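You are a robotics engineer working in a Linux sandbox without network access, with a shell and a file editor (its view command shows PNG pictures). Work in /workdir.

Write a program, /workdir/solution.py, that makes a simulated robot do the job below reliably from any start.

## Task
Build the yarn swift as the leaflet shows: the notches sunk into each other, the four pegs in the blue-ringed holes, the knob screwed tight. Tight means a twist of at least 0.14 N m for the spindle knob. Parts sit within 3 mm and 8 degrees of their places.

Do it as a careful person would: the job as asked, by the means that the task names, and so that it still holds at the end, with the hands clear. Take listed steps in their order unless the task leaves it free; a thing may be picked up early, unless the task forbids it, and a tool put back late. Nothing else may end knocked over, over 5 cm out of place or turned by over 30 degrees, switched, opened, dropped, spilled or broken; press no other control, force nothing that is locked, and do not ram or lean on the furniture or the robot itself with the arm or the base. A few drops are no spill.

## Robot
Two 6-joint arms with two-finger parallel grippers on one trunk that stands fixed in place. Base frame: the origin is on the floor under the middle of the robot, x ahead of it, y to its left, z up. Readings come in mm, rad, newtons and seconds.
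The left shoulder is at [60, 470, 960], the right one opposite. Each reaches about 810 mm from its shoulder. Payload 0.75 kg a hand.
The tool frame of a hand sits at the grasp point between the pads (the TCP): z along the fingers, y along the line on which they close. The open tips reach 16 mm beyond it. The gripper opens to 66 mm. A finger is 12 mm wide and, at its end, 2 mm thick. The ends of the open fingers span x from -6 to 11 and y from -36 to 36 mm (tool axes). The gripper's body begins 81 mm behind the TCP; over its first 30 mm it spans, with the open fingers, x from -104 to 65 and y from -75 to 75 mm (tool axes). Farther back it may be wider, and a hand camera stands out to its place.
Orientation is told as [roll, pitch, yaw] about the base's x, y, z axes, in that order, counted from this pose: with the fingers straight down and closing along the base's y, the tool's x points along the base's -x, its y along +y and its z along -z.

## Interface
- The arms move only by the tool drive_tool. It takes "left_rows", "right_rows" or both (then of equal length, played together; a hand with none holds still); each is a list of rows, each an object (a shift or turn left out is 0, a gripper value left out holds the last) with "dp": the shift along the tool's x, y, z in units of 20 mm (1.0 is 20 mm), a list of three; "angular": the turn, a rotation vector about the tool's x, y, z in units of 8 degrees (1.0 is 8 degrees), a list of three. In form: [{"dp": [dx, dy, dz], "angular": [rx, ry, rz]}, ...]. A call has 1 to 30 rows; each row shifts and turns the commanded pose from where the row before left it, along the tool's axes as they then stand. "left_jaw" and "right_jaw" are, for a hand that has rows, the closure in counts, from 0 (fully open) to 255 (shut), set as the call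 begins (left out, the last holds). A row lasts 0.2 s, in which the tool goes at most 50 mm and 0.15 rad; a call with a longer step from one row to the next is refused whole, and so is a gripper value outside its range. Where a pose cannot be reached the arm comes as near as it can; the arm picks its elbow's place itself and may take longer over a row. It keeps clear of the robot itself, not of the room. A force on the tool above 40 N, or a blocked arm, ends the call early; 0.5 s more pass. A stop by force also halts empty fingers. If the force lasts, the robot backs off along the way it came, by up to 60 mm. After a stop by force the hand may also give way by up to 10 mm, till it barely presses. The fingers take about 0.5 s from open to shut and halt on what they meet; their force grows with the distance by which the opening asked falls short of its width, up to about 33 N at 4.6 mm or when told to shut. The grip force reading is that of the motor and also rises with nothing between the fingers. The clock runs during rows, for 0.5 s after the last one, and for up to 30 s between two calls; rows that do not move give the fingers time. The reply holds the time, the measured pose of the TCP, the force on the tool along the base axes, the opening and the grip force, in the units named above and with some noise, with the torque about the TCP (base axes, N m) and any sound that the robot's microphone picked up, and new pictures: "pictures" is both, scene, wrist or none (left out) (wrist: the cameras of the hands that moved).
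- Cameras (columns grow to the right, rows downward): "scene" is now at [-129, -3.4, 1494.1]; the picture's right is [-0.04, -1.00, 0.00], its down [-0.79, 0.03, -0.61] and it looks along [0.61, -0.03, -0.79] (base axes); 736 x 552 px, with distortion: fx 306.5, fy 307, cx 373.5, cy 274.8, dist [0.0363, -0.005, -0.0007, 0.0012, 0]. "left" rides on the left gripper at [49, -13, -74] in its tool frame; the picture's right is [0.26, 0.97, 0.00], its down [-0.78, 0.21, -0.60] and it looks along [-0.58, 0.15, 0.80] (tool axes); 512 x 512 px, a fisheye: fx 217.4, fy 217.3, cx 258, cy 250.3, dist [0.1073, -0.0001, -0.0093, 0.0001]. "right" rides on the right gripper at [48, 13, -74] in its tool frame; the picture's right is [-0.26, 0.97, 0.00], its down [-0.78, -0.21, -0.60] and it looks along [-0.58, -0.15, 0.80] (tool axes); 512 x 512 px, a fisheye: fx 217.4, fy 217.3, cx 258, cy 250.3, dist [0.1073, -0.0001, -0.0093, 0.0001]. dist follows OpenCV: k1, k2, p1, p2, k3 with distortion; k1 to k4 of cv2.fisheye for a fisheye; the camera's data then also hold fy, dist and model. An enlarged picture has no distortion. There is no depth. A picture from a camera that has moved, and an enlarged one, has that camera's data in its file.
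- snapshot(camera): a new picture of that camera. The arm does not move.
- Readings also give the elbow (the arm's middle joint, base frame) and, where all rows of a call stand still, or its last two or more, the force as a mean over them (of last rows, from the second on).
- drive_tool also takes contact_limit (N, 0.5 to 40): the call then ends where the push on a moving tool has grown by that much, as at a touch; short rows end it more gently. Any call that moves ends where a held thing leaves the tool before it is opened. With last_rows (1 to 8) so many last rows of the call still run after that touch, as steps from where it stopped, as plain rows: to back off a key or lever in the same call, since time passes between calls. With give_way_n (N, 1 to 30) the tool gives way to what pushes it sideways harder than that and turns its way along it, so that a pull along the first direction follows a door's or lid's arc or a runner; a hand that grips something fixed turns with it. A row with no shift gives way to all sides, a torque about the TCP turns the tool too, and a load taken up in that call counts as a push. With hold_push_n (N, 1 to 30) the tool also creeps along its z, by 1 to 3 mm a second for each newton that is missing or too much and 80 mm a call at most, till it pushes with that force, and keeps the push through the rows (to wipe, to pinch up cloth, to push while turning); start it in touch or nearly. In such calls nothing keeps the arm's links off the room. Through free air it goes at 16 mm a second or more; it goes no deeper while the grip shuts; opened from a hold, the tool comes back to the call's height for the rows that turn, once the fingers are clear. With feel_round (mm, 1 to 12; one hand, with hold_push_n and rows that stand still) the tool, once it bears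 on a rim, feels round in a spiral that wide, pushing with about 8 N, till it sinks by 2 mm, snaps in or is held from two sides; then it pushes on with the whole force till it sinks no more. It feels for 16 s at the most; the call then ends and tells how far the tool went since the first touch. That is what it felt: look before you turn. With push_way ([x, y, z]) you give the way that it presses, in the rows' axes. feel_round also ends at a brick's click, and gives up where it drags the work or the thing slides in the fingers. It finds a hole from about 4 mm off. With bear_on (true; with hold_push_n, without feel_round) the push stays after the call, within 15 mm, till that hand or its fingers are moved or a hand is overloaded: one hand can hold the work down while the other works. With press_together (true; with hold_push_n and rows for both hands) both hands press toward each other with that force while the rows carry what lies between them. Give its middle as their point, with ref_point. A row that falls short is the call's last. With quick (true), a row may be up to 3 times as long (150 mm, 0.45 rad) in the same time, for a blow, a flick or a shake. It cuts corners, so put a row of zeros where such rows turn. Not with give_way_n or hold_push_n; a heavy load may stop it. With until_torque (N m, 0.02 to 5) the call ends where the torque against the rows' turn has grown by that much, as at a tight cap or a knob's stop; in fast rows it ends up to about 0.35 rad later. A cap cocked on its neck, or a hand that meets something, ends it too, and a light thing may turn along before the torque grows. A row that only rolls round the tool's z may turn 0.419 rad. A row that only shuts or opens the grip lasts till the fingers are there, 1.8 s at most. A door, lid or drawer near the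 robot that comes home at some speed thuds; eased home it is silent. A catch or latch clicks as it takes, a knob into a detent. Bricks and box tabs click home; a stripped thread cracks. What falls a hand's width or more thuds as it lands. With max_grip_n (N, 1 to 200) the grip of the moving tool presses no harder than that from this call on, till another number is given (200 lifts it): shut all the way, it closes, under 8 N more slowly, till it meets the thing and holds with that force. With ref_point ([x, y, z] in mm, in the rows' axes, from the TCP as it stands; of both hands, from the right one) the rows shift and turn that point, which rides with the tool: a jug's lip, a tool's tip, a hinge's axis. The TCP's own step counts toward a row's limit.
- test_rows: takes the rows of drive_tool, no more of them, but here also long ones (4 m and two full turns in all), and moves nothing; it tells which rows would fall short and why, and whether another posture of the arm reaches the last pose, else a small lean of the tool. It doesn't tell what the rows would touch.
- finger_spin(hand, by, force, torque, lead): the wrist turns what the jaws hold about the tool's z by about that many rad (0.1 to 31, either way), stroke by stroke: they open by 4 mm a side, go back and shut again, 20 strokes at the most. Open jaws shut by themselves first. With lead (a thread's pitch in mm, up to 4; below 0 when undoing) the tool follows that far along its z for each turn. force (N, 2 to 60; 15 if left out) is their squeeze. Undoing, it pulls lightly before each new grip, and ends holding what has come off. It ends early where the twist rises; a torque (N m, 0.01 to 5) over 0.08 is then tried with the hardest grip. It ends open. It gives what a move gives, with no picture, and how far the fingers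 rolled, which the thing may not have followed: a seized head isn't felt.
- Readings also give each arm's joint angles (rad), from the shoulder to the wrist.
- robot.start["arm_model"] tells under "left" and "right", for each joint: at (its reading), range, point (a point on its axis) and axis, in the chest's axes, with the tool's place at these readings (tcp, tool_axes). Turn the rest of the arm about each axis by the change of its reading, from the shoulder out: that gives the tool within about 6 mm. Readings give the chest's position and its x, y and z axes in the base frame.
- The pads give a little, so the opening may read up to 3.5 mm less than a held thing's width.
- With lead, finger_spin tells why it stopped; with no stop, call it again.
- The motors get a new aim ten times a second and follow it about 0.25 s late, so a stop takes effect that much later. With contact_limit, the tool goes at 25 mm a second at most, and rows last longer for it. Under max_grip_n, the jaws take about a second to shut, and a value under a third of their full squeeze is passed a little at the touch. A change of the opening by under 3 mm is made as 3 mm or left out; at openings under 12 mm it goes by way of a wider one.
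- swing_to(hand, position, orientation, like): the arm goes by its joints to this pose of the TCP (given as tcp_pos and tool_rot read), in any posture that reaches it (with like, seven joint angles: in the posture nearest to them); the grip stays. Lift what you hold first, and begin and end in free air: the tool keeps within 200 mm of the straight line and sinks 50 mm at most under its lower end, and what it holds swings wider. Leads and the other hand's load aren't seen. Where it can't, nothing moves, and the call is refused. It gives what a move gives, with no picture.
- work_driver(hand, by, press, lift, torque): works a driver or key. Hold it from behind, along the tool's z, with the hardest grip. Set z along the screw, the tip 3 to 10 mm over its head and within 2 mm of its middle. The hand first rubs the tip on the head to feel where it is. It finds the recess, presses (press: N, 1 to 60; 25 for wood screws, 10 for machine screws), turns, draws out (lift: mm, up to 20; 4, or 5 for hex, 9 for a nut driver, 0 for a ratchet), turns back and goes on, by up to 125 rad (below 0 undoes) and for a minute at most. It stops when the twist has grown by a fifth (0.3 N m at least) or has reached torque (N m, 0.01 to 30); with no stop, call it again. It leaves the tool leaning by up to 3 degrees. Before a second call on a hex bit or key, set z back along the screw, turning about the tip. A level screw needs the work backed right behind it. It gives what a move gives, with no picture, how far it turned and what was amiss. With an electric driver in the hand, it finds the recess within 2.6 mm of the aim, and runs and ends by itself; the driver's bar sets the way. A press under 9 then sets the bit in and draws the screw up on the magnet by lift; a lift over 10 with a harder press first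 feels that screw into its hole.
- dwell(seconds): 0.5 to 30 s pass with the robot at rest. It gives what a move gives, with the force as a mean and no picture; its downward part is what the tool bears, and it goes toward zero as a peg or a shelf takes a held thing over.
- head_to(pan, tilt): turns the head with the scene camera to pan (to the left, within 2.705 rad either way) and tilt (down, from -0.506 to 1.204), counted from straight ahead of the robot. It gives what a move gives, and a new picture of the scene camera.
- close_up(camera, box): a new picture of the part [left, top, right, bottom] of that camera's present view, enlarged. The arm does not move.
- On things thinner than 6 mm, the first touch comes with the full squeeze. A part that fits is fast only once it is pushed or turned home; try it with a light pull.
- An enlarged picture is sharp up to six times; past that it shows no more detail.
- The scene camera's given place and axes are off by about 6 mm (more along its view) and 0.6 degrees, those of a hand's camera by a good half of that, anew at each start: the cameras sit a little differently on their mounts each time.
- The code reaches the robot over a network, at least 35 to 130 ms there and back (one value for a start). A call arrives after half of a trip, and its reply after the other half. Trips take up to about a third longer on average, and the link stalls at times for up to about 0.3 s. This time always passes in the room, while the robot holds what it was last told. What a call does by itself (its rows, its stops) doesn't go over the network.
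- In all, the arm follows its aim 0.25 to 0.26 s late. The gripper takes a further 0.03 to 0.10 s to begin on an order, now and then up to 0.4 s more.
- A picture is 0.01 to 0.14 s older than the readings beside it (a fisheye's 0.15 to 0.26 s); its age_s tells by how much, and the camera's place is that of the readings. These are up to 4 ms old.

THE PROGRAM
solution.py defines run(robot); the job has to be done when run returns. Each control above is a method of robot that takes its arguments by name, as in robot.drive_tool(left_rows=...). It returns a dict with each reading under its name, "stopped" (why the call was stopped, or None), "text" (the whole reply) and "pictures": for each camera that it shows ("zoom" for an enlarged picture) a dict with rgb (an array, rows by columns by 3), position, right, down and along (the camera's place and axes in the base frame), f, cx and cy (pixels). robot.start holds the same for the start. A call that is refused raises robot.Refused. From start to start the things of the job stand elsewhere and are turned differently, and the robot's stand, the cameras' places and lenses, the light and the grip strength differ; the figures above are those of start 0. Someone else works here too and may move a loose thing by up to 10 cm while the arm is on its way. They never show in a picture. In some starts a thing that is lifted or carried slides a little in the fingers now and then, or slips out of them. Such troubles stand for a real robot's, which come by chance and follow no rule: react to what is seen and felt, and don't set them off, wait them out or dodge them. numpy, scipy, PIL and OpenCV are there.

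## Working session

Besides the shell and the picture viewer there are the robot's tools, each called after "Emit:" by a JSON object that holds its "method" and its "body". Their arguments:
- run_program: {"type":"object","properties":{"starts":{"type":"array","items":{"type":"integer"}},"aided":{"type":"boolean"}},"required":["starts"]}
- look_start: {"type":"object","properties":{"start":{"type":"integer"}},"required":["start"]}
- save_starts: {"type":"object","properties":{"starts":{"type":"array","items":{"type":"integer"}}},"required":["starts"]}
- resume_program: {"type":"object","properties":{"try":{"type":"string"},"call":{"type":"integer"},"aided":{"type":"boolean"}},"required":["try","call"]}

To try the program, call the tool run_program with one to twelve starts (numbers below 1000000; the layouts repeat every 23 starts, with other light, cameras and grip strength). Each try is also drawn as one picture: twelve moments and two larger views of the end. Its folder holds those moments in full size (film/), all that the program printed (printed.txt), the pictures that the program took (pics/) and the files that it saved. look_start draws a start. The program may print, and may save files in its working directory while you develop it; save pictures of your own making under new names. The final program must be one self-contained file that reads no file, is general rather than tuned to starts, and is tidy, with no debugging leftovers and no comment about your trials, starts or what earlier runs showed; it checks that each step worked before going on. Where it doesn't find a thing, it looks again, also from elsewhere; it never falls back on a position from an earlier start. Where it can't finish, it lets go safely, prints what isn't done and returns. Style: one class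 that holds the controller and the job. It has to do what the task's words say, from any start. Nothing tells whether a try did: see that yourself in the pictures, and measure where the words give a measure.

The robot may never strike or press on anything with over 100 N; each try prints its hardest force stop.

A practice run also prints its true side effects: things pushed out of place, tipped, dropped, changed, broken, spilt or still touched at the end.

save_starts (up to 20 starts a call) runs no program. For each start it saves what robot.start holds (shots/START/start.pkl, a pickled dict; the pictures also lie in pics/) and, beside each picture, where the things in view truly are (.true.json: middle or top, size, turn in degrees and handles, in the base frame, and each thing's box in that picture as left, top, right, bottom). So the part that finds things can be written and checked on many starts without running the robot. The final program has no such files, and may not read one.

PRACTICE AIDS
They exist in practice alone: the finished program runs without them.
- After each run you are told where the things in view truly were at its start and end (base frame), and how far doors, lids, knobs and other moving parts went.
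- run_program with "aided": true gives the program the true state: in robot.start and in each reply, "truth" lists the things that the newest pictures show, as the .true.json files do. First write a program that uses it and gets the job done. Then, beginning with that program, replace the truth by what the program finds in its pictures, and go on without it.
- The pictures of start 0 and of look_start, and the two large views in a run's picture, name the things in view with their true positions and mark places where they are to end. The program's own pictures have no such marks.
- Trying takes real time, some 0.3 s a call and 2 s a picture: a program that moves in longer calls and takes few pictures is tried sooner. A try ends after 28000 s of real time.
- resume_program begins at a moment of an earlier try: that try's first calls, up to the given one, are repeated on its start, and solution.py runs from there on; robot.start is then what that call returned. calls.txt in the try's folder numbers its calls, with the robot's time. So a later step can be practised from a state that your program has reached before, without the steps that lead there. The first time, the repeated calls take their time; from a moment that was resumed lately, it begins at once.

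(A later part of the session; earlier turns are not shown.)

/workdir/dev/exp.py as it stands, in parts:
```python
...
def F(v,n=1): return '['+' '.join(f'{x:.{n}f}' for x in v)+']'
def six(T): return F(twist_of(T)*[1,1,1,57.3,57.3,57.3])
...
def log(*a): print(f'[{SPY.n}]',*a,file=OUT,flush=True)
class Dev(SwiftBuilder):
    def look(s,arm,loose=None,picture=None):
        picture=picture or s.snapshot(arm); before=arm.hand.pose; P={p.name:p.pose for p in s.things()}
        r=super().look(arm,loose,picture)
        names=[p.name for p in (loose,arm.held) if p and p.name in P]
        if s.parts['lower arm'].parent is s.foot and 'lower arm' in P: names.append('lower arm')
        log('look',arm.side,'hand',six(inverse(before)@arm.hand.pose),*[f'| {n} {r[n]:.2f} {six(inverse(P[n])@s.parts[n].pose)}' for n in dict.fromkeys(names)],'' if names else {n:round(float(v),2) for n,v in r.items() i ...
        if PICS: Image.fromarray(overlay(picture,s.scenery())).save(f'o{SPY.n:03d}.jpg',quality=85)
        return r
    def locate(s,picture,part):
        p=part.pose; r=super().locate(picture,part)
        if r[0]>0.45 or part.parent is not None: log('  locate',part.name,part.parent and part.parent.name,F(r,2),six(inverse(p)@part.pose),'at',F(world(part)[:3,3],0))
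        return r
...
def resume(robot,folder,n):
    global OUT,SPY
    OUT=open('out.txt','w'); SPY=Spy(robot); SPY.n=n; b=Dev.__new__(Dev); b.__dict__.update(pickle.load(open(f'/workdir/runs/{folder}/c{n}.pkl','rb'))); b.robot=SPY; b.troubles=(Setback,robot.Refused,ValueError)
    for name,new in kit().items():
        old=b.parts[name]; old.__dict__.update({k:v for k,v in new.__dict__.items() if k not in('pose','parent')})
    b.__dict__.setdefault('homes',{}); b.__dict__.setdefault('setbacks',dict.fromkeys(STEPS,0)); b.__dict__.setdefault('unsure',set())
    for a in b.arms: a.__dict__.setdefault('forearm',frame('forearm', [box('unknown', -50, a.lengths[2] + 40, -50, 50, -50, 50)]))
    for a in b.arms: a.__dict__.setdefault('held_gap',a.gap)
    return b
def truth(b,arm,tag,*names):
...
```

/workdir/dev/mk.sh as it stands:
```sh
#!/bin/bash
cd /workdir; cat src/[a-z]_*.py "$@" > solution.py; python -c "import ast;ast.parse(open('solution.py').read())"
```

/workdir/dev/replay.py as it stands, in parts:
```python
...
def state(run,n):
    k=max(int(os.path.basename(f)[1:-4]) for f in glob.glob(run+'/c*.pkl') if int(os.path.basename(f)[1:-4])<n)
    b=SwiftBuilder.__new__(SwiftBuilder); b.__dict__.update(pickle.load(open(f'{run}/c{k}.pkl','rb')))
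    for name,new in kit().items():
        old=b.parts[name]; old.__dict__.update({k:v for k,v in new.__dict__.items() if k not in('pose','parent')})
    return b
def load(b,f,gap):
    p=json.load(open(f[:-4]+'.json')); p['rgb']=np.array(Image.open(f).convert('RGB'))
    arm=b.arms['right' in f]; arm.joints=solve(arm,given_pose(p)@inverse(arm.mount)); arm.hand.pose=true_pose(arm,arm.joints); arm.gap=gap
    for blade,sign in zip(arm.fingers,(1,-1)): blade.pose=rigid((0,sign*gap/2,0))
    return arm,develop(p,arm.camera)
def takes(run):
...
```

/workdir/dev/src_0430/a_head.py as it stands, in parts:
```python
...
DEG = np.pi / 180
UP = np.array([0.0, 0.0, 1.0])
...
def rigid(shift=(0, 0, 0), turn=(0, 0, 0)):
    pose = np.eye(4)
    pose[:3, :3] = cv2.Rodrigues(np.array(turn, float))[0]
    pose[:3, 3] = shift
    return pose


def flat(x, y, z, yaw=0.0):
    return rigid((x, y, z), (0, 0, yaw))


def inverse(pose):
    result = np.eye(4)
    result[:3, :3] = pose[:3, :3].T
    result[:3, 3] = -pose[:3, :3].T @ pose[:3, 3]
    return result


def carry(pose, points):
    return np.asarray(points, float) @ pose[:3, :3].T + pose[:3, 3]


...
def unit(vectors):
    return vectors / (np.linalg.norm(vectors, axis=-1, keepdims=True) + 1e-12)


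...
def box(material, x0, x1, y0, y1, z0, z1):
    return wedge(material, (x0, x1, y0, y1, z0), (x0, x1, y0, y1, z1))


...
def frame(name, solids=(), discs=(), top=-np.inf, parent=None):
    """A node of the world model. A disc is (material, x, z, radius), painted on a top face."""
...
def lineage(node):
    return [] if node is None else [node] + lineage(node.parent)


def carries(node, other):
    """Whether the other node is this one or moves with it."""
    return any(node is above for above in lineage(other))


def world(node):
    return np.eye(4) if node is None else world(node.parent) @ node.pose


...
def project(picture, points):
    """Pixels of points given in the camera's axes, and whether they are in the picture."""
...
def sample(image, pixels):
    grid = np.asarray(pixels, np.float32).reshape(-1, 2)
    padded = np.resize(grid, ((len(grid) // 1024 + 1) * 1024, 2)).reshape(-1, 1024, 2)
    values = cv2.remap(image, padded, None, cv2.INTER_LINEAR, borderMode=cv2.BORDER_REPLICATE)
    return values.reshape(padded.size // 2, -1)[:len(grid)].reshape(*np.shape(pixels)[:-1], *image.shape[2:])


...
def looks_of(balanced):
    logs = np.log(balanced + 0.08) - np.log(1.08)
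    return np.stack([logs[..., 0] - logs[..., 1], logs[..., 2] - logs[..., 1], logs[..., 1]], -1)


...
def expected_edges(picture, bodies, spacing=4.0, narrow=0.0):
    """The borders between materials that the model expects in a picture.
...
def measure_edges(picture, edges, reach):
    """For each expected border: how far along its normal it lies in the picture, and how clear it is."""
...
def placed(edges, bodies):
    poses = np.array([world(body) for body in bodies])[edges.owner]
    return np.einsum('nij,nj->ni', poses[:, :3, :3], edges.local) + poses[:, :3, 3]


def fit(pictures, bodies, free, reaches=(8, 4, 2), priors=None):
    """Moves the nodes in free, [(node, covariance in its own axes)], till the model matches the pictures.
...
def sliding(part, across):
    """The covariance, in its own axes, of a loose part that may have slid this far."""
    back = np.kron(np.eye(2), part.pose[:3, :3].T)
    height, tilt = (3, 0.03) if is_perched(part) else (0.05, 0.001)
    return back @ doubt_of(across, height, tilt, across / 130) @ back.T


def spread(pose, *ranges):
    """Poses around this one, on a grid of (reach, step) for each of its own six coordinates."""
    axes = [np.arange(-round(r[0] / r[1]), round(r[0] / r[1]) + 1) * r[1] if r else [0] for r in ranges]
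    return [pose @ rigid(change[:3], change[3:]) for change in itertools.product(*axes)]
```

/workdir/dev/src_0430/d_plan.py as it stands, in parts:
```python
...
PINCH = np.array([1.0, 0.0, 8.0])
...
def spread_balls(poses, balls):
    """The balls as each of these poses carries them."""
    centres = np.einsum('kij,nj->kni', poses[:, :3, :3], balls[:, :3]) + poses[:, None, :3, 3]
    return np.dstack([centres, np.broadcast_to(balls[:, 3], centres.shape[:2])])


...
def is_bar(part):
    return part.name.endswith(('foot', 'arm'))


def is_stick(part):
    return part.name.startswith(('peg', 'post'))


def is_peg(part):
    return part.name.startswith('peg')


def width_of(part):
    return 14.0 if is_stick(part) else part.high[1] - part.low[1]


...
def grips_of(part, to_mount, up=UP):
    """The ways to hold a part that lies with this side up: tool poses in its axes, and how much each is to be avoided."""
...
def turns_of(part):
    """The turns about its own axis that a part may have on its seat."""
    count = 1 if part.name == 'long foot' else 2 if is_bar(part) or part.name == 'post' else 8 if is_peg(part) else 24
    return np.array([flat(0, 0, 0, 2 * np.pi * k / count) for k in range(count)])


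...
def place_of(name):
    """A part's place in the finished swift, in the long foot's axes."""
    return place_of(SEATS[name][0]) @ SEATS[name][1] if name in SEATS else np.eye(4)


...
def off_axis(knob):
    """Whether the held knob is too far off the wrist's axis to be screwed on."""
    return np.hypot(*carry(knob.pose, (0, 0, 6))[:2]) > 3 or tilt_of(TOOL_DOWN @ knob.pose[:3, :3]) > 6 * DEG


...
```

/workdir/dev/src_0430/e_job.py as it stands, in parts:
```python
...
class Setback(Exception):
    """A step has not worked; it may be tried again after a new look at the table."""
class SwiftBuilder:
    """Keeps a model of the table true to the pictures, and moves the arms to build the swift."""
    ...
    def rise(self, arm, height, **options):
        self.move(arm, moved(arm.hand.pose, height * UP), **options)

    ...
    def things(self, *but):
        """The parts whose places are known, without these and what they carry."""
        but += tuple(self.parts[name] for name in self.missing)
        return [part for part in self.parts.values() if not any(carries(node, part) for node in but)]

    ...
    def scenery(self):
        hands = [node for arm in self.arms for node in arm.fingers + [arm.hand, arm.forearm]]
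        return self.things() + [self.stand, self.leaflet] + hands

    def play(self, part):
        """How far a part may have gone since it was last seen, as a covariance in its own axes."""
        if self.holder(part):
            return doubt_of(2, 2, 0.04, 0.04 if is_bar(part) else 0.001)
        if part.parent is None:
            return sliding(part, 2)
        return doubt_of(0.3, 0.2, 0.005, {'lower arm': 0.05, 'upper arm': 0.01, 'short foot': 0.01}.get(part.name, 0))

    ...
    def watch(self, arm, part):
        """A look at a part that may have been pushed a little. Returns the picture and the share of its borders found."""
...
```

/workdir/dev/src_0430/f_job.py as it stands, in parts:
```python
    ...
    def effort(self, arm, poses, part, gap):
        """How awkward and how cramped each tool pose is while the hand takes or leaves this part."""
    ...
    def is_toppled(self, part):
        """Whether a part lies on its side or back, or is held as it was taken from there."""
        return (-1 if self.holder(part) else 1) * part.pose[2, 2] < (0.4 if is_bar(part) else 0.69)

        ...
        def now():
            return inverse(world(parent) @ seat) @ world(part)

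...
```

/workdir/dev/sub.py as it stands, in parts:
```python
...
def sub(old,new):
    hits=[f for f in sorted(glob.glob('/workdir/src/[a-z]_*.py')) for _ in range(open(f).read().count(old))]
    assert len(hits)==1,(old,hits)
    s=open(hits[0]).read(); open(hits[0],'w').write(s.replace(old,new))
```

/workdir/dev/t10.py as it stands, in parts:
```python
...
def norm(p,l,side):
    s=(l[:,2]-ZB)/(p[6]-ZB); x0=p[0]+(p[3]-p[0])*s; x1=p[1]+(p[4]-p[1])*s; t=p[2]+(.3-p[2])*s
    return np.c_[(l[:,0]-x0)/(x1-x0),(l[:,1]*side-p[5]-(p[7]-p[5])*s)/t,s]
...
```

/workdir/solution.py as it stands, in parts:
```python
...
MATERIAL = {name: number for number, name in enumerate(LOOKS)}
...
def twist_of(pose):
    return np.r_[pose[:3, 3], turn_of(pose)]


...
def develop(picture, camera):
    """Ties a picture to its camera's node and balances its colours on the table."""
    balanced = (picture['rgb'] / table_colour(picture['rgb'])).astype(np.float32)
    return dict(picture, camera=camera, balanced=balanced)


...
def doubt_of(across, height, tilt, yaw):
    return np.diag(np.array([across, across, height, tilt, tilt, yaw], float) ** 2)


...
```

```bash
cd /workdir; cat dev/sub.py; cat src/c_find.py
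```

```text
import glob
def sub(old,new):
    hits=[f for f in sorted(glob.glob('/workdir/src/[a-z]_*.py')) for _ in range(open(f).read().count(old))]
    assert len(hits)==1,(old,hits)
    s=open(hits[0]).read(); open(hits[0],'w').write(s.replace(old,new))


# ---------------------------------------------------------------- finding things

CELL = 2.0
GRID = np.stack(np.meshgrid(np.arange(120, 820, CELL), np.arange(-820, 820, CELL), [0.0], indexing='ij'), -1)[:, :, 0]


def stitch(tiles, focal=1000.0):
    """One pinhole picture out of enlargements that share a camera."""
    corners = np.array([(np.array([[0, 0], tile['rgb'].shape[1::-1]]) - (tile['cx'], tile['cy'])) / tile['f']
                        for tile in tiles]) * focal
    low, high = corners[:, 0].min(0), corners[:, 1].max(0)
    size = tuple(int(v) for v in high - low)
    rgb = np.zeros((*size[::-1], 3), np.uint8)
    for tile, (corner, _) in zip(tiles, corners):
        warp = np.column_stack([np.eye(2) * focal / tile['f'], corner - low])
        cv2.warpAffine(tile['rgb'], warp, size, rgb, cv2.INTER_CUBIC, cv2.BORDER_TRANSPARENT)
    return dict(tiles[0], rgb=rgb, f=focal, fy=focal, cx=-low[0], cy=-low[1])


def plan_view(picture, height):
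    """The picture laid on a level plane: the look of each cell, and which cells show the table."""
    pixels, seen = project(picture, carry(inverse(world(picture['camera'])), GRID + height * UP))
    colour = sample(picture['balanced'], pixels)
    look = looks_of(colour)
    green = seen & (np.hypot(look[..., 0], look[..., 1]) < 0.14) & (look[..., 2] > -1.0)
    weights = cv2.resize(np.dstack([colour, seen]).astype(np.float32) * green[..., None], None, fx=0.125, fy=0.125,
                         interpolation=cv2.INTER_AREA)
    weights = cv2.resize(cv2.GaussianBlur(weights, (0, 0), 4), seen.shape[::-1]) + 1e-3
    return looks_of(colour * weights[..., 3:] / weights[..., :3]), seen, green


def perch(place, length, eye, bodies):
    """Where a thing of this length rests on the bodies, if from the eye it seems to lie at this place on the table."""
    along, raised = np.linspace(-length / 2, length / 2, 40), place
    for _ in range(2):
        above = raised[:3, 3] + 1e4 * UP
        depth, _, owner = trace(bodies, above, unit(carry(raised, np.outer(along, (1, 0, 0))) - above))
        heights = np.where((owner < 0) | (depth < 1e4 - 75), 0, 1e4 - depth)
        slopes = (heights[20:] - heights[:20, None]) / (along[20:] - along[:20, None])
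        middles = heights[20:] - slopes * along[20:]
        raised = moved(place, (eye - place[:3, 3]) * (1, 1, 0) * middles.max() / (eye[2] - TABLE))
    return raised @ rigid(middles.max() * UP, (0, -np.arctan(slopes.flat[middles.argmax()]), 0))


def eye_turn(picture, post):
    """How far the post is turned from where the model has it, by the brass of its eye."""
    poses = np.array(spread(np.eye(4), (2, 1), (2, 1), (2, 1), 0, 0, (1.56, 0.04)))
    ring = circle_samples((0, 0, 115), 8, (1, 0, 0), UP)[::2, :3]
    views = inverse(world(picture['camera'])) @ world(post) @ poses
    pixels = project(picture, np.einsum('kij,nj->kni', views[:, :3, :3], ring) + views[:, None, :3, 3])[0]
    brass = np.clip(-looks_of(sample(picture['balanced'], pixels))[..., 1] - 0.25, 0, 0.5).mean(1)
    return yaw_of(poses[brass.argmax()]) if brass.max() > 0.15 else 0.0


def likeness(look, material):
    """How far each look may be that material rather than the table, from 0 to 1."""
    def distance(name):
        return (((look - LOOKS[name]) / (0.17, 0.15, 0.5)) ** 2).sum(-1)

    return np.exp(-distance(material) / 6) * (distance(material) < distance('table') + 1)


def largest(mask):
    count, labels, stats, _ = cv2.connectedComponentsWithStats(mask.astype(np.uint8), connectivity=4)
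    return labels == 1 + stats[1:, cv2.CC_STAT_AREA].argmax() if count > 1 else mask


def patches(chance, length, width, count):
    """The places and yaws at which a rectangle best covers a patch of the map."""
    chance = cv2.resize(chance.astype(np.float32), None, fx=0.5, fy=0.5, interpolation=cv2.INTER_AREA)
    reach = int(length / 4 / CELL) + 4
    x, y = np.mgrid[-reach:reach + 1, -reach:reach + 1] * 2 * CELL
    yaws = np.linspace(0, np.pi, 1 if length < 1.3 * width else 48, endpoint=False)
    scores = []
    for yaw in yaws:
        outside = np.maximum(np.abs(x * np.cos(yaw) + y * np.sin(yaw)) - length / 2,
                             np.abs(y * np.cos(yaw) - x * np.sin(yaw)) - width / 2)
        inner, ring = outside < -2, (outside > 4) & (outside < 12)
        scores.append(cv2.filter2D(chance, -1, inner / inner.sum() - ring / ring.sum(), borderType=cv2.BORDER_CONSTANT))
    best, yaws = np.max(scores, 0), yaws[np.argmax(scores, 0)]
    found = []
    for _ in range(count):
        row, column = np.unravel_index(best.argmax(), best.shape)
        if best[row, column] > 0.12:
            found.append((best[row, column], flat(*GRID[2 * row, 2 * column, :2] + CELL / 2, 0, yaws[row, column])))
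        cv2.circle(best, (int(column), int(row)), max(reach // 2, 6), 0, -1)
    return found
```

```bash
cd /workdir/dev; cat > t28.py <<'E'
from replay import *
S=pickle.load(open('/tmp/takes.pkl','rb'))
def top_contrast(picture, post, w, c):
    pose = inverse(world(picture['camera'])) @ world(post)
    eye = inverse(pose)[:3, 3]
    top = 106 + 4 * abs(eye[2] - 106) / np.hypot(*eye[:2])
    points = np.outer((top - 1.5, top + 1.5), UP)[:, None] + np.outer(np.linspace(-4, 4, 17), unit(np.cross(UP, eye)))
    below, above = looks_of(sample(picture['balanced'], project(picture, carry(pose, points))[0])) @ w
    return np.clip(below - above, -c, c).mean()/c
W=[((1,0,0),0.4),((1,0,-1),1),((1,0,-1),0.5),((2,0,-1),1),((0,0,-1),0.6)]
D=np.arange(-8,15,1.); M=[]
for run,n0,name,lean,grip,looks in S:
    if name!='post': continue
    b=state(run,n0+1); part=b.parts[name]
    for n,f in looks:
        arm,pic=load(b,f,12.6); part.parent=arm.hand; row=[]
        for w,c in W:
            v=[]
            for d in D: part.pose=inverse(grip)@flat(0,0,-d); v.append(top_contrast(pic,part,w,c))
            v=np.array(v); k=v.argmax(); row.append((D[k],v[k],v[k]-v[abs(D-D[k])>3.5].max()))
        M.append(row)
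M=np.array(M)
for i,w in enumerate(W): print(w,np.percentile(M[:,i,1],[0,10,50]),np.percentile(M[:,i,2],[0,10,50]),np.abs(M[:,i,0]-M[:,1,0]).max())
E
python t28.py
```

```text
((1, 0, 0), 0.4) [0.3  0.41 0.6 ] [0.04 0.1  0.35] 11.0
((1, 0, -1), 1) [0.6  0.65 0.82] [0.02 0.26 0.57] 0.0
((1, 0, -1), 0.5) [0.59 0.74 0.91] [0.04 0.16 0.48] 6.0
((2, 0, -1), 1) [0.58 0.65 0.84] [0.02 0.23 0.5 ] 5.0
((0, 0, -1), 0.6) [0.63 0.72 0.88] [0.02 0.26 0.61] 5.0
```

```bash
cd /workdir/dev; cat > e1.py <<'E'
from sub import sub
sub('''def likeness(look, material):''','''def top_contrast(picture, post):
    """How clearly the post's dark red ends where the model has its top, up to 1."""
    pose = inverse(world(picture['camera'])) @ world(post)
    eye = inverse(pose)[:3, 3]
    top = 106 + 4 * abs(eye[2] - 106) / np.hypot(*eye[:2])
    points = np.outer((top - 1.5, top + 1.5), UP)[:, None] + np.outer(np.linspace(-4, 4, 17), unit(np.cross(UP, eye)))
    below, above = looks_of(sample(picture['balanced'], project(picture, carry(pose, points))[0])) @ (1, 0, -1)
    return np.clip(below - above, -1, 1).mean()


def ends_match(picture, bodies, part):
    """The share of a long part's ends and holes that are seen where the model has them."""
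    edges = expected_edges(picture, bodies, narrow=8)
    ahead = project(picture, carry(inverse(world(picture['camera'])), placed(edges, bodies) + world(part)[:3, 0]))[0]
    across = np.abs((unit(ahead - edges.pixels) * edges.normal).sum(1)) > 0.6
    across &= np.array([carries(part, body) for body in bodies])[edges.owner]
    offset, clarity = measure_edges(picture, edges, 3)
    return (((clarity > 0.2) & (np.abs(offset) < 1.5))[across].sum() + 1) / (across.sum() + 2)


def likeness(look, material):''')
sub('''        part, options = arm.held, [(share - 0.04, arm.held.pose)]
        for sunk in range(-6, 15, 2) if is_stick(part) else ():
            part.pose = arm.hold @ flat(0, 0, -sunk)
            count, found = fit([picture], self.scenery(), [(part, self.play(part))], (4, 2))[0][part.name]
            swerve = min(np.hypot(*(inverse(arm.hold) @ part.pose)[:2, 3]), 3)
            options.append((found / max(count, 10) - 0.015 * swerve - 0.01 * bool(sunk), part.pose))
        share, fitted = max(options, key=lambda option: option[0])
        part.pose = fitted
        if share < 0.56 and self.locate(picture, part)[0] < max(share + 0.18, 0.5):
            part.pose = fitted
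''','''        part = arm.held
        if is_stick(part):
            share = self.fit_held_stick(arm, picture)
        fitted = part.pose
        if share < 0.6 and self.locate(picture, part)[0] < max(share + 0.14, 0.5):
            part.pose = fitted
        self.follow_shift(picture, part)
''')
sub('''    def follow_slide(self, arm, picture, share):''','''    def fit_held_stick(self, arm, picture):
        """Fits a peg or the post that may have sunk or swung in the fingers. Returns the share of its borders found."""
        part, options = arm.held, []
        starts = [(arm.hold, 2, 0.04)] + [(arm.hold @ flat(0, 0, -sunk), 4, 0) for sunk in range(-6, 15, 2)]
        starts += [(rigid(PINCH, (0, swing, 0)) @ rigid(-PINCH) @ arm.hold, 4, 0) for swing in (-0.12, -0.06, 0.06, 0.12)]
        for part.pose, reach, bonus in starts:
            count, found = fit([picture], self.scenery(), [(part, self.play(part))], (reach, 2))[0][part.name]
            bonus -= 0.015 * min(np.hypot(*(inverse(arm.hold) @ part.pose)[:2, 3]), 3)
            bonus += 0 if is_peg(part) else 0.3 * top_contrast(picture, part)
            options.append((found / max(count, 10), bonus, part.pose))
        share, _, part.pose = max(options, key=lambda option: option[0] + option[1])
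        return share

    def follow_slide(self, arm, picture, share):''')
sub('''    def follow_turns(self, picture):''','''    def follow_shift(self, picture, part):
        """Finds a bar or the block after a shift along its length, which leaves its sides in place. Tells whether so."""
        if not (is_bar(part) or part is self.block) or ends_match(picture, self.scenery(), part) > 0.4:
            return False
        before, options = part.pose, []
        for part.pose in spread(before, (100, 25), 0, 0, 0, 0, 0):
            share, match = self.locate(picture, part)[0], ends_match(picture, self.scenery(), part)
            options.append((min(share, match) > 0.65, share + match, part.pose))
        found, _, pose = max(options, key=lambda option: option[:2])
        part.pose = pose if found and abs((inverse(before) @ pose)[0, 3]) > 5 else before
        return part.pose is not before

    def follow_turns(self, picture):''')
sub('''        picture, share = self.watch(arm, part)
        if share < 0.45:
''','''        picture, share = self.watch(arm, part)
        if self.follow_shift(picture, lineage(part)[-1]):
            raise Setback(f'the {part.name} has been moved')
        if share < 0.45:
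''')
sub('''        free = [(part, sliding(part, 8) if part.parent is None else self.play(part)) for part in self.things()]
''','''        for part in self.things() if self.done else ():
            if part.parent is None:
                self.follow_shift(picture, part)
        free = [(part, sliding(part, 8) if part.parent is None else self.play(part)) for part in self.things()]
''')
sub('''    def hand_over(self, part):
        """Takes up a toppled part and passes it to the other hand, which takes it from its upper side."""
''','''    def receiving_grips(self, arm, part):
        """The grips in which a hand can be given a toppled part: from its upper side, or crosswise if it has to pass it back."""
        grips, cost = grips_of(part, False)
        if is_bar(part):
            return grips, cost
        poses = (self.foot.pose @ place_of(part.name) @ turns_of(part) @ grips[:, None]).reshape(-1, 4, 4)
        cost += self.effort(arm, poses, part, width_of(part) + 6).reshape(len(grips), -1).min(1)
        if cost.min() < 12:
            return grips, cost
        grips, cost = grips_of(part, False, np.array([-1.0, 0, 0]))
        return np.concatenate([flat(0, 0, 0, k * np.pi / 2) @ grips for k in range(4)]), np.tile(cost, 4)

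    def hand_over(self, part):
        """Takes up a toppled part and passes it to the other hand."""
''')
sub('''        grips, cost = grips_of(part, False)
        balls = spread_balls(world(part) @ grips''','''        grips, cost = self.receiving_grips(taker, part)
        balls = spread_balls(world(part) @ grips''')
sub('''        if is_stick(part) and self.is_toppled(part) and not np.isfinite(self.plan(part, seat, True).cost):
            self.hand_over(part)
        for _ in range(5):
            plan, holder = self.plan(part, seat, True), self.holder(part)
            if holder and np.isfinite(plan.cost) and not (part.name == 'knob' and off_axis(part)):
                return holder
            if holder and is_stick(part):
''','''        for attempt in range(6):
            plan, holder = self.plan(part, seat, True), self.holder(part)
            has_failed_twice = not attempt and not self.setbacks[part.name] % 2
            if holder and np.isfinite(plan.cost) and not has_failed_twice and not (part.name == 'knob' and off_axis(part)):
                return holder
            if is_stick(part) and self.is_toppled(part) and (holder or not np.isfinite(plan.cost)):
                self.hand_over(part)
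            elif holder and is_stick(part):
''')
sub('''            self.rise(arm, level + 6 - now()[2, 3], step=5, free=False)''','''            self.rise(arm, level + (16 if is_stick(part) else 6) - now()[2, 3], step=5, free=False)''')
E
python e1.py; cat >> exp.py <<'E'
_fs=SwiftBuilder.follow_shift
def _follow_shift(s,pic,part):
    if not (is_bar(part) or part is s.block): return False
    m=ends_match(pic,s.scenery(),part); p=part.pose; r=_fs(s,pic,part)
    if m<0.55 and SPY: log('  ENDS',part.name,round(m,2),'SHIFTED '+six(inverse(p)@part.pose) if r else '')
    return r
SwiftBuilder.follow_shift=_follow_shift
E
cd ..; dev/mk.sh dev/exp.py; cd dev; cat > t31.py <<'E'
from replay import *
S=pickle.load(open('/tmp/takes.pkl','rb')); half=int(sys.argv[1]); R=[]
for run,n0,name,lean,grip,looks in S[half::2]:
    if name!='post' and n0%3: continue
    b=state(run,n0+1); part=b.parts[name]; row=[]
    old={int(m[1]):m[2] for m in re.finditer(r'\[(\d+)\] look .*\| (?:peg \d|post) (\S+ \[[^]]*\])',open(run+'/out.txt').read())}
    for k,(n,f) in enumerate(looks):
        arm,pic=load(b,f,12.6)
        if k==0:
            if is_peg(part):
                e=min((p for p in b.parts.values() if is_peg(p)),key=lambda p:np.linalg.norm(world(p)[:2,3]-arm.hand.pose[:2,3])); e.pose,e.parent=part.pose,part.parent
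            part.parent,part.pose=arm.hand,inverse(grip); arm.held=part; arm.hold=part.pose
        b.look(arm,b.foot,pic)
        u=unit(np.cross((0,1,0),inverse(grip)[:3,2])); d=part.pose[:3,3]-inverse(grip)[:3,3]; row.append((d@u,-d@inverse(grip)[:3,2],np.arcsin(-part.pose[:3,2]@u)/DEG))
    row=np.array(row); R.append(np.ptp(row[:3,0]))
    if np.ptp(row[:,0])>1.0: print(run[14:],n0,name,lean,'x',F(row[:,0]),'sunk',F(row[:,1]),'rot',F(row[:,2]),flush=True)
print(len(R),np.percentile(R,[50,80,95]))
E
(python t31.py 0 > /tmp/a.txt 2>&1 &) ; python t31.py 1 > /tmp/b.txt 2>&1; sleep 15; cat /tmp/a.txt /tmp/b.txt
```

```text
Traceback (most recent call last):
  File "/workdir/dev/t31.py", line 13, in <module>
    b.look(arm,b.foot,pic)
    ~~~~~~^^^^^^^^^^^^^^^^
  File "/workdir/solution.py", line 1336, in look
    slopes, bodies = error_slopes(arm), self.scenery()
                                        ~~~~~~~~~~~~^^
  File "/workdir/solution.py", line 1146, in scenery
    hands = [node for arm in self.arms for node in arm.fingers + [arm.hand, arm.forearm]]
                                                                            ^^^^^^^^^^^
AttributeError: 'types.SimpleNamespace' object has no attribute 'forearm'
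Traceback (most recent call last):
  File "/workdir/dev/t31.py", line 13, in <module>
    b.look(arm,b.foot,pic)
    ~~~~~~^^^^^^^^^^^^^^^^
  File "/workdir/solution.py", line 1336, in look
    slopes, bodies = error_slopes(arm), self.scenery()
                                        ~~~~~~~~~~~~^^
  File "/workdir/solution.py", line 1146, in scenery
    hands = [node for arm in self.arms for node in arm.fingers + [arm.hand, arm.forearm]]
                                                                            ^^^^^^^^^^^
AttributeError: 'types.SimpleNamespace' object has no attribute 'forearm'
```

```bash
cd /workdir/dev; python - <<'E'
s=open('replay.py').read()
s=s.replace("    return b\ndef load","    for a in b.arms: a.__dict__.setdefault('forearm',frame('forearm', [box('unknown', -50, a.lengths[2] + 40, -50, 50, -50, 50)]))\n    return b\ndef load")
open('replay.py','w').write(s)
E
(python t31.py 0 > /tmp/a.txt 2>&1 &) ; python t31.py 1 > /tmp/b.txt 2>&1; sleep 25; cat /tmp/a.txt /tmp/b.txt
```

```text
064_start163 427 post 24 x [-1.1 -0.2 0.2] sunk [-1.2 -2.6 -1.7] rot [-0.6 -1.0 -0.8]
064_start165 404 post 24 x [-0.8 -1.1 -1.8] sunk [0.6 0.6 0.5] rot [-1.8 -2.2 -2.7]
064_start172 378 post 24 x [0.8 -1.3 -1.4 -1.4 -1.6] sunk [-1.9 -1.7 -1.7 -1.8 -1.3] rot [-0.0 -2.8 -2.9 -2.8 -2.6]
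076_start178 381 post 24 x [0.2 0.3 1.7 0.3 0.4 0.1 -6.3] sunk [0.2 0.2 -0.2 -0.2 -0.1 -0.3 -0.9] rot [-0.9 -1.0 -0.4 -0.4 -0.8 -1.0 -7.4]
076_start180 413 post 24 x [0.8 -0.4 -0.4 -0.3] sunk [1.1 1.1 1.1 1.1] rot [-0.1 -0.7 -0.8 -0.8]
32 [0.35 0.59 1.41]
060_start151 389 post 24 x [0.4 -1.7 -1.2] sunk [-2.8 -0.6 -0.2] rot [-1.2 -4.2 -2.9]
060_start155 393 post 24 x [-0.3 0.4 0.6 -5.5 -10.5 -10.4 -10.5 -11.3 -11.9 -11.8] sunk [-0.1 1.0 1.1 -0.9 -2.2 -3.4 -3.0 -2.3 -0.8 -1.0] rot [-1.3 -1.0 -0.7 -7.7 -14.2 -15.1 -15.4 -15.6 -14.7 -14.9]
064_start164 387 post 24 x [0.2 1.6 1.4] sunk [-1.1 1.1 1.1] rot [-0.5 0.1 0.0]
064_start169 440 post 24 x [-0.3 0.8 -0.3] sunk [0.4 0.5 0.6] rot [-0.6 0.1 -0.7]
064_start171 477 post 24 x [-0.3 -1.3 -3.8] sunk [-0.5 -1.0 -1.4] rot [-0.6 -3.7 -7.1]
27 [0.41 0.89 1.91]
```

```bash
cd /workdir/dev; cat > t32.py <<'E'
from replay import *
S=pickle.load(open('/tmp/takes.pkl','rb')); half=int(sys.argv[1]); R=[]
for run,n0,name,lean,grip,looks in S[half::2]:
    if name!='post' and n0%2: continue
    b=state(run,n0+1); part=b.parts[name]; row=[]
    for k,(n,f) in enumerate(looks):
        arm,pic=load(b,f,12.6)
        if k==0:
            if is_peg(part):
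                e=min((p for p in b.parts.values() if is_peg(p)),key=lambda p:np.linalg.norm(world(p)[:2,3]-arm.hand.pose[:2,3])); e.pose,e.parent=part.pose,part.parent
            part.parent,part.pose=arm.hand,inverse(grip); arm.held=part; arm.hold=part.pose
        b.follow_slide=lambda *a:None
        b.look(arm,b.foot,pic); del b.follow_slide
        row.append(pickle.dumps((b,arm,dict(pic,balanced=None))))
    R.append((run[14:],n0,name,lean,grip,row))
pickle.dump(R,open(f'/tmp/seq{half}.pkl','wb'))
E
(python t32.py 0 > /tmp/a.txt 2>&1 &) ; python t32.py 1 > /tmp/b.txt 2>&1; sleep 15; cat /tmp/a.txt /tmp/b.txt
cat > t33.py <<'E'
from replay import *
import solution
def ends(picture, bodies, part):
    edges = expected_edges(picture, bodies, 2.0, 8)
    axis = world(part)[:3, (part.high - part.low).argmax()]
    ahead = project(picture, carry(inverse(world(picture['camera'])), placed(edges, bodies) + axis))[0]
    weight = (unit(ahead - edges.pixels) * edges.normal).sum(1) ** 2 * np.array([carries(part, body) for body in bodies])[edges.owner]
    offset, clarity = measure_edges(picture, edges, 3)
    ok=(clarity > 0.2) & (np.abs(offset) < 1.3)
    return [(weight[m]@ok[m]+1)/(weight[m].sum()+2) for m in (edges.local[:,2]<50,edges.local[:,2]>50)]
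def held(b,arm,picture,v):
    part, options = arm.held, []
    doubt=b.play(part)
    if v['pinch']:
        A=np.eye(6); A[:3,3:]=np.cross(np.eye(3),carry(inverse(part.pose),PINCH)); doubt=A@doubt_of(v['pinch'],2,0.03,0.001)@A.T
    starts = [(arm.hold, 2, v['bonus'])] + [(arm.hold @ flat(0, 0, -sunk), 4, 0) for sunk in range(-6, 15, 3)]
    starts += [(rigid(PINCH, (0, swing, 0)) @ rigid(-PINCH) @ arm.hold, 3, 0) for swing in (-0.15,-0.1, -0.05, 0.05, 0.1,0.15)]
    bodies=b.scenery()
    for part.pose, reach, bonus in starts:
        count, found = fit([picture], bodies, [(part, doubt)], (reach, 2))[0][part.name]
        low,high=ends(picture,bodies,part)
        bonus -= 0.02 * min(np.hypot(*(inverse(arm.hold) @ part.pose)[:2, 3]), 3)
        bonus += 0.5*low+0.5*(high if is_peg(part) else top_contrast(picture, part))
        options.append((found / max(count, 10), bonus, part.pose))
    share, _, part.pose = max(options, key=lambda option: option[0] + option[1])
    slide = twist_of(inverse(rigid(PINCH)) @ part.pose @ inverse(arm.hold) @ rigid(PINCH))
    if np.linalg.norm(slide / (2.5, 2.5, 2.5, 0.045, 0.045, 0.045)) > 1: arm.hold = part.pose
v=eval(sys.argv[1]); R={'peg':[],'pos':[]}
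for half in (0,1):
  for run,n0,name,lean,grip,seq in pickle.load(open(f'/tmp/seq{half}.pkl','rb')):
    if v.get('only') and name!='post': continue
    hold=inverse(grip); row=[]
    for s in seq:
        b,arm,pic=pickle.loads(s); pic=develop(pic,arm.camera); part=arm.held; arm.hold=hold
        if v['blind'] and name=='post': part.solids[0].material=MATERIAL['head']
        held(b,arm,pic,v); hold=arm.hold
        u=unit(np.cross((0,1,0),inverse(grip)[:3,2])); d=part.pose[:3,3]-inverse(grip)[:3,3]; row.append((d@u,-d@inverse(grip)[:3,2],np.arcsin(-part.pose[:3,2]@u)/DEG))
    row=np.array(row); R[name[:3]].append(np.ptp(row[:3,0]))
    if np.ptp(row[:,0])>1.0 or abs(row[2,0])>1.5: print(run,n0,name,lean,'x',F(row[:,0]),'sunk',F(row[:,1]),'rot',F(row[:,2]),flush=True)
for k in R: print(k,len(R[k]),np.percentile(R[k],[50,80,95]))
E
(timeout 400 python t33.py "dict(pinch=0.7,bonus=0.06,blind=1)" > /tmp/a.txt 2>&1 &) ; timeout 400 python t33.py "dict(pinch=0.7,bonus=0.06,blind=0,only=1)" > /tmp/b.txt 2>&1; sleep 100; cat /tmp/a.txt; echo; cat /tmp/b.txt
```

```text
060_start153 376 peg 3 34 x [0.6 0.1 -0.4] sunk [-0.4 -1.2 -1.2] rot [0.2 -0.0 -0.6]
063_start166 410 post 24 x [-0.7 -1.3 -1.7] sunk [-0.6 -0.9 -0.9] rot [-0.7 -1.7 -2.0]
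064_start163 427 post 24 x [-0.5 -1.8 -4.3] sunk [0.2 -1.2 -2.0] rot [-0.5 -2.1 -4.9]
064_start165 404 post 24 x [-0.6 -0.8 -1.7] sunk [0.8 0.8 0.7] rot [-1.3 -1.2 -2.1]
064_start169 362 peg 2 24 x [-1.0 0.1 -0.0] sunk [0.4 0.3 0.3] rot [-1.5 -0.1 -0.2]
064_start170 388 post 24 x [-0.4 0.6 -0.4] sunk [-0.7 0.9 -0.3] rot [-0.9 -0.0 -0.8]
064_start172 378 post 24 x [-0.5 -1.0 -0.6 -1.6 -2.5] sunk [-1.3 -1.4 -1.3 -1.5 -1.4] rot [-0.7 -1.6 -0.7 -2.2 -3.1]
064_start173 334 peg 2 24 x [-0.4 0.8 -0.0] sunk [-0.2 0.5 0.2] rot [-1.0 0.1 -1.0]
064_start174 424 post 24 x [-0.8 -1.8 -0.5] sunk [0.6 0.4 2.1] rot [-0.5 -1.5 -0.4]
076_start175 350 peg 2 24 x [-1.5 -1.6 -1.5] sunk [-2.3 -2.3 -2.3] rot [-1.3 -1.3 -1.2]
076_start176 373 post 24 x [-0.5 -0.4 -4.1] sunk [-0.3 -0.6 -0.7] rot [-0.6 -0.5 -4.5]
076_start178 381 post 24 x [0.3 0.2 1.7 -1.2 -4.2 -4.0 -8.2] sunk [0.1 0.3 -0.2 -0.3 -1.1 -1.0 -2.1] rot [0.1 0.1 1.4 -1.7 -5.0 -4.9 -10.0]
060_start147 372 peg 2 24 x [-2.0 -0.7 -0.8] sunk [0.2 0.2 0.2] rot [-2.0 -0.9 -1.1]
060_start155 393 post 24 x [-0.4 0.3 -0.1 -4.9 -10.9 -13.5 -14.9 -18.3 -17.7 -17.6] sunk [-0.2 0.9 -0.9 -0.5 -2.5 -2.9 -3.4 -5.8 -4.8 -4.8] rot [-0.9 -0.4 -0.7 -6.4 -14.1 -17.4 -19.6 -24.2 -23.4 -23.3]

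063_start166 410 post 24 x [-0.7 -1.3 -1.7] sunk [-0.6 -0.9 -0.9] rot [-0.7 -1.7 -2.0]
064_start163 427 post 24 x [-0.5 -1.8 -4.3] sunk [0.2 -1.2 -2.0] rot [-0.5 -2.1 -4.9]
064_start165 404 post 24 x [-0.6 -0.8 -1.7] sunk [0.8 0.8 0.7] rot [-1.3 -1.2 -2.1]
064_start170 388 post 24 x [-0.4 0.6 -0.4] sunk [-0.7 0.9 -0.3] rot [-0.9 -0.0 -0.8]
064_start172 378 post 24 x [-0.5 -1.0 -0.6 -1.6 -2.5] sunk [-1.3 -1.4 -1.3 -1.5 -1.4] rot [-0.7 -1.6 -0.7 -2.2 -3.1]
064_start174 424 post 24 x [-0.8 -1.8 -0.5] sunk [0.6 0.4 2.1] rot [-0.5 -1.5 -0.4]
076_start176 373 post 24 x [-0.5 -0.4 -4.1] sunk [-0.3 -0.6 -0.7] rot [-0.6 -0.5 -4.5]
076_start178 381 post 24 x [0.3 0.2 1.7 0.3 -4.1 -4.2 -6.8] sunk [0.1 0.3 -0.2 -0.2 -1.1 -1.0 -1.4] rot [0.1 0.1 1.4 0.2 -5.0 -5.2 -8.0]
060_start155 393 post 24 x [-0.4 0.3 -0.1 -5.0 -10.9 -13.6 -15.0 -17.4 -17.3 -17.3] sunk [-0.2 0.9 -0.9 -0.4 -2.5 -3.1 -3.8 -4.9 -4.3 -4.5] rot [-0.9 -0.4 -0.7 -6.4 -14.1 -17.5 -19.7 -22.5 -22.4 -22.3]
064_start164 387 post 24 x [0.1 1.2 1.4] sunk [-1.2 0.1 0.3] rot [-0.3 1.0 1.2]
064_start169 440 post 24 x [-0.3 0.9 -0.4] sunk [0.5 0.4 0.5] rot [-0.3 0.8 -0.4]
076_start177 381 post 24 x [0.5 0.3 -0.7] sunk [-1.3 -1.3 -1.6] rot [-0.5 -0.5 -1.6]
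076_start179 394 post 24 x [-0.5 -0.6 -0.3 -2.1] sunk [-1.0 -1.0 -1.1 -1.1] rot [-0.8 -0.8 -0.5 -2.7]
Traceback (most recent call last):
  File "/workdir/dev/t33.py", line 40, in <module>
    for k in R: print(k,len(R[k]),np.percentile(R[k],[50,80,95]))
                                  ~~~~~~~~~~~~~^^^^^^^^^^^^^^^^^
IndexError: index -1 is out of bounds for axis 0 with size 0
```

```bash
cd /workdir/dev; cat > e2.py <<'E'
from sub import sub
sub('''    edges = expected_edges(picture, bodies, narrow=8)
    ahead = project(picture, carry(inverse(world(picture['camera'])), placed(edges, bodies) + world(part)[:3, 0]))[0]
    across = np.abs((unit(ahead - edges.pixels) * edges.normal).sum(1)) > 0.6
    across &= np.array([carries(part, body) for body in bodies])[edges.owner]
    offset, clarity = measure_edges(picture, edges, 3)
    return (((clarity > 0.2) & (np.abs(offset) < 1.5))[across].sum() + 1) / (across.sum() + 2)
''','''    edges, lengthwise = expected_edges(picture, bodies, 2.0, 8.0), world(part)[:3, (part.high - part.low).argmax()]
    ahead = project(picture, carry(inverse(world(picture['camera'])), placed(edges, bodies) + lengthwise))[0]
    weights = (unit(ahead - edges.pixels) * edges.normal).sum(1) ** 2
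    weights *= np.array([carries(part, body) for body in bodies])[edges.owner]
    offset, clarity = measure_edges(picture, edges, 3)
    return (weights @ ((clarity > 0.2) & (np.abs(offset) < 1.3)) + 1) / (weights.sum() + 2)
''')
sub('''        starts = [(arm.hold, 2, 0.04)] + [(arm.hold @ flat(0, 0, -sunk), 4, 0) for sunk in range(-6, 15, 2)]
        starts += [(rigid(PINCH, (0, swing, 0)) @ rigid(-PINCH) @ arm.hold, 4, 0) for swing in (-0.12, -0.06, 0.06, 0.12)]
        for part.pose, reach, bonus in starts:
            count, found = fit([picture], self.scenery(), [(part, self.play(part))], (reach, 2))[0][part.name]
            bonus -= 0.015 * min(np.hypot(*(inverse(arm.hold) @ part.pose)[:2, 3]), 3)
            bonus += 0 if is_peg(part) else 0.3 * top_contrast(picture, part)
            options.append((found / max(count, 10), bonus, part.pose))
''','''        starts = [(arm.hold, 2, 0.06)] + [(arm.hold @ flat(0, 0, -sunk), 4, 0) for sunk in range(-6, 15, 2)]
        starts += [(swung @ rigid(-PINCH) @ arm.hold, 3, 0) for swung in spread(rigid(PINCH), 0, 0, 0, 0, (0.15, 0.05), 0)]
        for part.pose, reach, merit in starts:
            count, found = fit([picture], self.scenery(), [(part, self.play(part))], (reach, 2))[0][part.name]
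            merit += ends_match(picture, self.scenery(), part) + (0 if is_peg(part) else top_contrast(picture, part) / 2)
            merit -= 0.02 * min(np.hypot(*(inverse(arm.hold) @ part.pose)[:2, 3]), 3)
            options.append((found / max(count, 10), merit, part.pose))
''')
sub('''        if self.holder(part):
            return doubt_of(2, 2, 0.04, 0.04 if is_bar(part) else 0.001)
''','''        if self.holder(part) and is_stick(part):
            lever = np.eye(6)
            lever[:3, 3:] = np.cross(np.eye(3), carry(inverse(part.pose), PINCH))
            return lever @ doubt_of(0.8, 2, 0.03, 0.001) @ lever.T
        if self.holder(part):
            return doubt_of(2, 2, 0.04, 0.04 if is_bar(part) else 0.001)
''')
sub('''            if not attempt:
                self.look(arm)
''','''            if not attempt and not is_stick(part):
                self.look(arm)
''')
E
python e2.py; cd ..; dev/mk.sh dev/exp.py; cd dev; python - <<'E'
import numpy as np
p=np.array([1.,2,3]); w=np.array([.3,-.2,.5]); print(np.cross(np.eye(3),p)@w, np.cross(p,w))
E
cat > t34.py <<'E'
from replay import *
R={'peg':[],'pos':[]}
for run,n0,name,lean,grip,seq in pickle.load(open(f'/tmp/seq{sys.argv[1]}.pkl','rb')):
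    hold=inverse(grip); row=[]
    for k,s in enumerate(seq):
        if k==2: continue
        b,arm,pic=pickle.loads(s); pic=develop(pic,arm.camera); part=arm.held; arm.hold=hold
        b.follow_slide(arm,pic,1); hold=arm.hold
        u=unit(np.cross((0,1,0),inverse(grip)[:3,2])); d=part.pose[:3,3]-inverse(grip)[:3,3]; row.append((d@u,-d@inverse(grip)[:3,2],np.arcsin(-part.pose[:3,2]@u)/DEG))
    row=np.array(row); R[name[:3]].append(np.ptp(row[:2,0]))
    if np.ptp(row[:,0])>1.0 or abs(row[1,0])>1.5: print(run,n0,name,lean,'x',F(row[:,0]),'sunk',F(row[:,1]),'rot',F(row[:,2]),flush=True)
for k in R: print(k,len(R[k]),np.percentile(R[k],[50,80,95]))
E
(python t34.py 0 > /tmp/a.txt 2>&1 &) ; python t34.py 1 > /tmp/b.txt 2>&1; sleep 25; cat /tmp/a.txt /tmp/b.txt
```

```text
[ 1.6  0.4 -0.8] [ 1.6  0.4 -0.8]
060_start153 376 peg 3 34 x [-0.3 10.1] sunk [13.7 13.1] rot [-0.4 8.7]
064_start163 328 peg 1 24 x [-0.9 0.4] sunk [0.4 0.2] rot [-1.0 0.1]
064_start163 427 post 24 x [-0.7 -1.9] sunk [-0.0 -1.3] rot [-0.6 -2.3]
064_start169 362 peg 2 24 x [-1.2 0.0] sunk [0.3 0.3] rot [-1.7 -0.2]
064_start172 378 post 24 x [-0.7 -1.0 -0.3 -3.4] sunk [-1.4 -1.4 -0.9 -1.7] rot [-0.8 -1.7 -0.4 -4.5]
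064_start174 424 post 24 x [-0.9 -2.0] sunk [0.6 0.4] rot [-0.5 -2.0]
076_start175 350 peg 2 24 x [-1.9 -2.3] sunk [-2.3 -2.5] rot [-2.0 -3.1]
076_start178 381 post 24 x [0.3 -0.1 4.7 -2.8 -2.8 -7.8] sunk [0.2 -0.2 -0.2 -0.6 -0.9 -1.8] rot [0.1 -0.3 5.0 -3.4 -3.4 -9.2]
peg 21 [0.42 0.63 1.29]
pos 14 [0.24 0.56 1.17]
064_start169 440 post 24 x [-0.3 0.9 -0.4] sunk [0.5 0.4 0.5] rot [-0.3 0.8 -0.4]
064_start171 477 post 24 x [-0.3 -0.1 -3.7] sunk [-0.1 0.2 -1.5] rot [-0.3 -0.2 -4.5]
076_start177 381 post 24 x [0.5 0.3 -0.7] sunk [-1.3 -1.3 -1.6] rot [-0.5 -0.5 -1.6]
060_start147 372 peg 2 24 x [-2.0 -0.7] sunk [0.2 0.2] rot [-2.0 -0.9]
060_start155 393 post 24 x [-0.4 0.0 -5.2 -11.0 -13.5 -13.6 -17.2 -17.2 -17.1] sunk [-0.3 0.4 -0.6 -2.6 -2.9 -1.7 -4.4 -4.1 -4.0] rot [-0.9 -0.8 -6.7 -14.3 -17.6 -17.6 -22.6 -22.7 -22.4]
064_start164 387 post 24 x [0.1 1.3] sunk [-1.2 0.2] rot [-0.4 1.0]
064_start165 334 peg 2 34 x [-2.3 -1.6] sunk [0.9 1.0] rot [-2.9 -2.2]
064_start169 440 post 24 x [-0.3 0.9] sunk [0.5 0.5] rot [-0.3 0.8]
076_start178 356 peg 4 34 x [-1.7 -2.0] sunk [-2.9 -0.8] rot [-1.1 -1.4]
076_start179 394 post 24 x [0.5 -0.6 -2.1] sunk [0.6 -0.9 -1.1] rot [0.1 -0.7 -2.7]
076_start180 388 peg 4 24 x [-2.6 -0.0] sunk [-0.7 -0.7] rot [-2.6 -0.5]
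peg 25 [0.2  0.67 1.24]
pos 13 [0.41 0.82 1.18]
```

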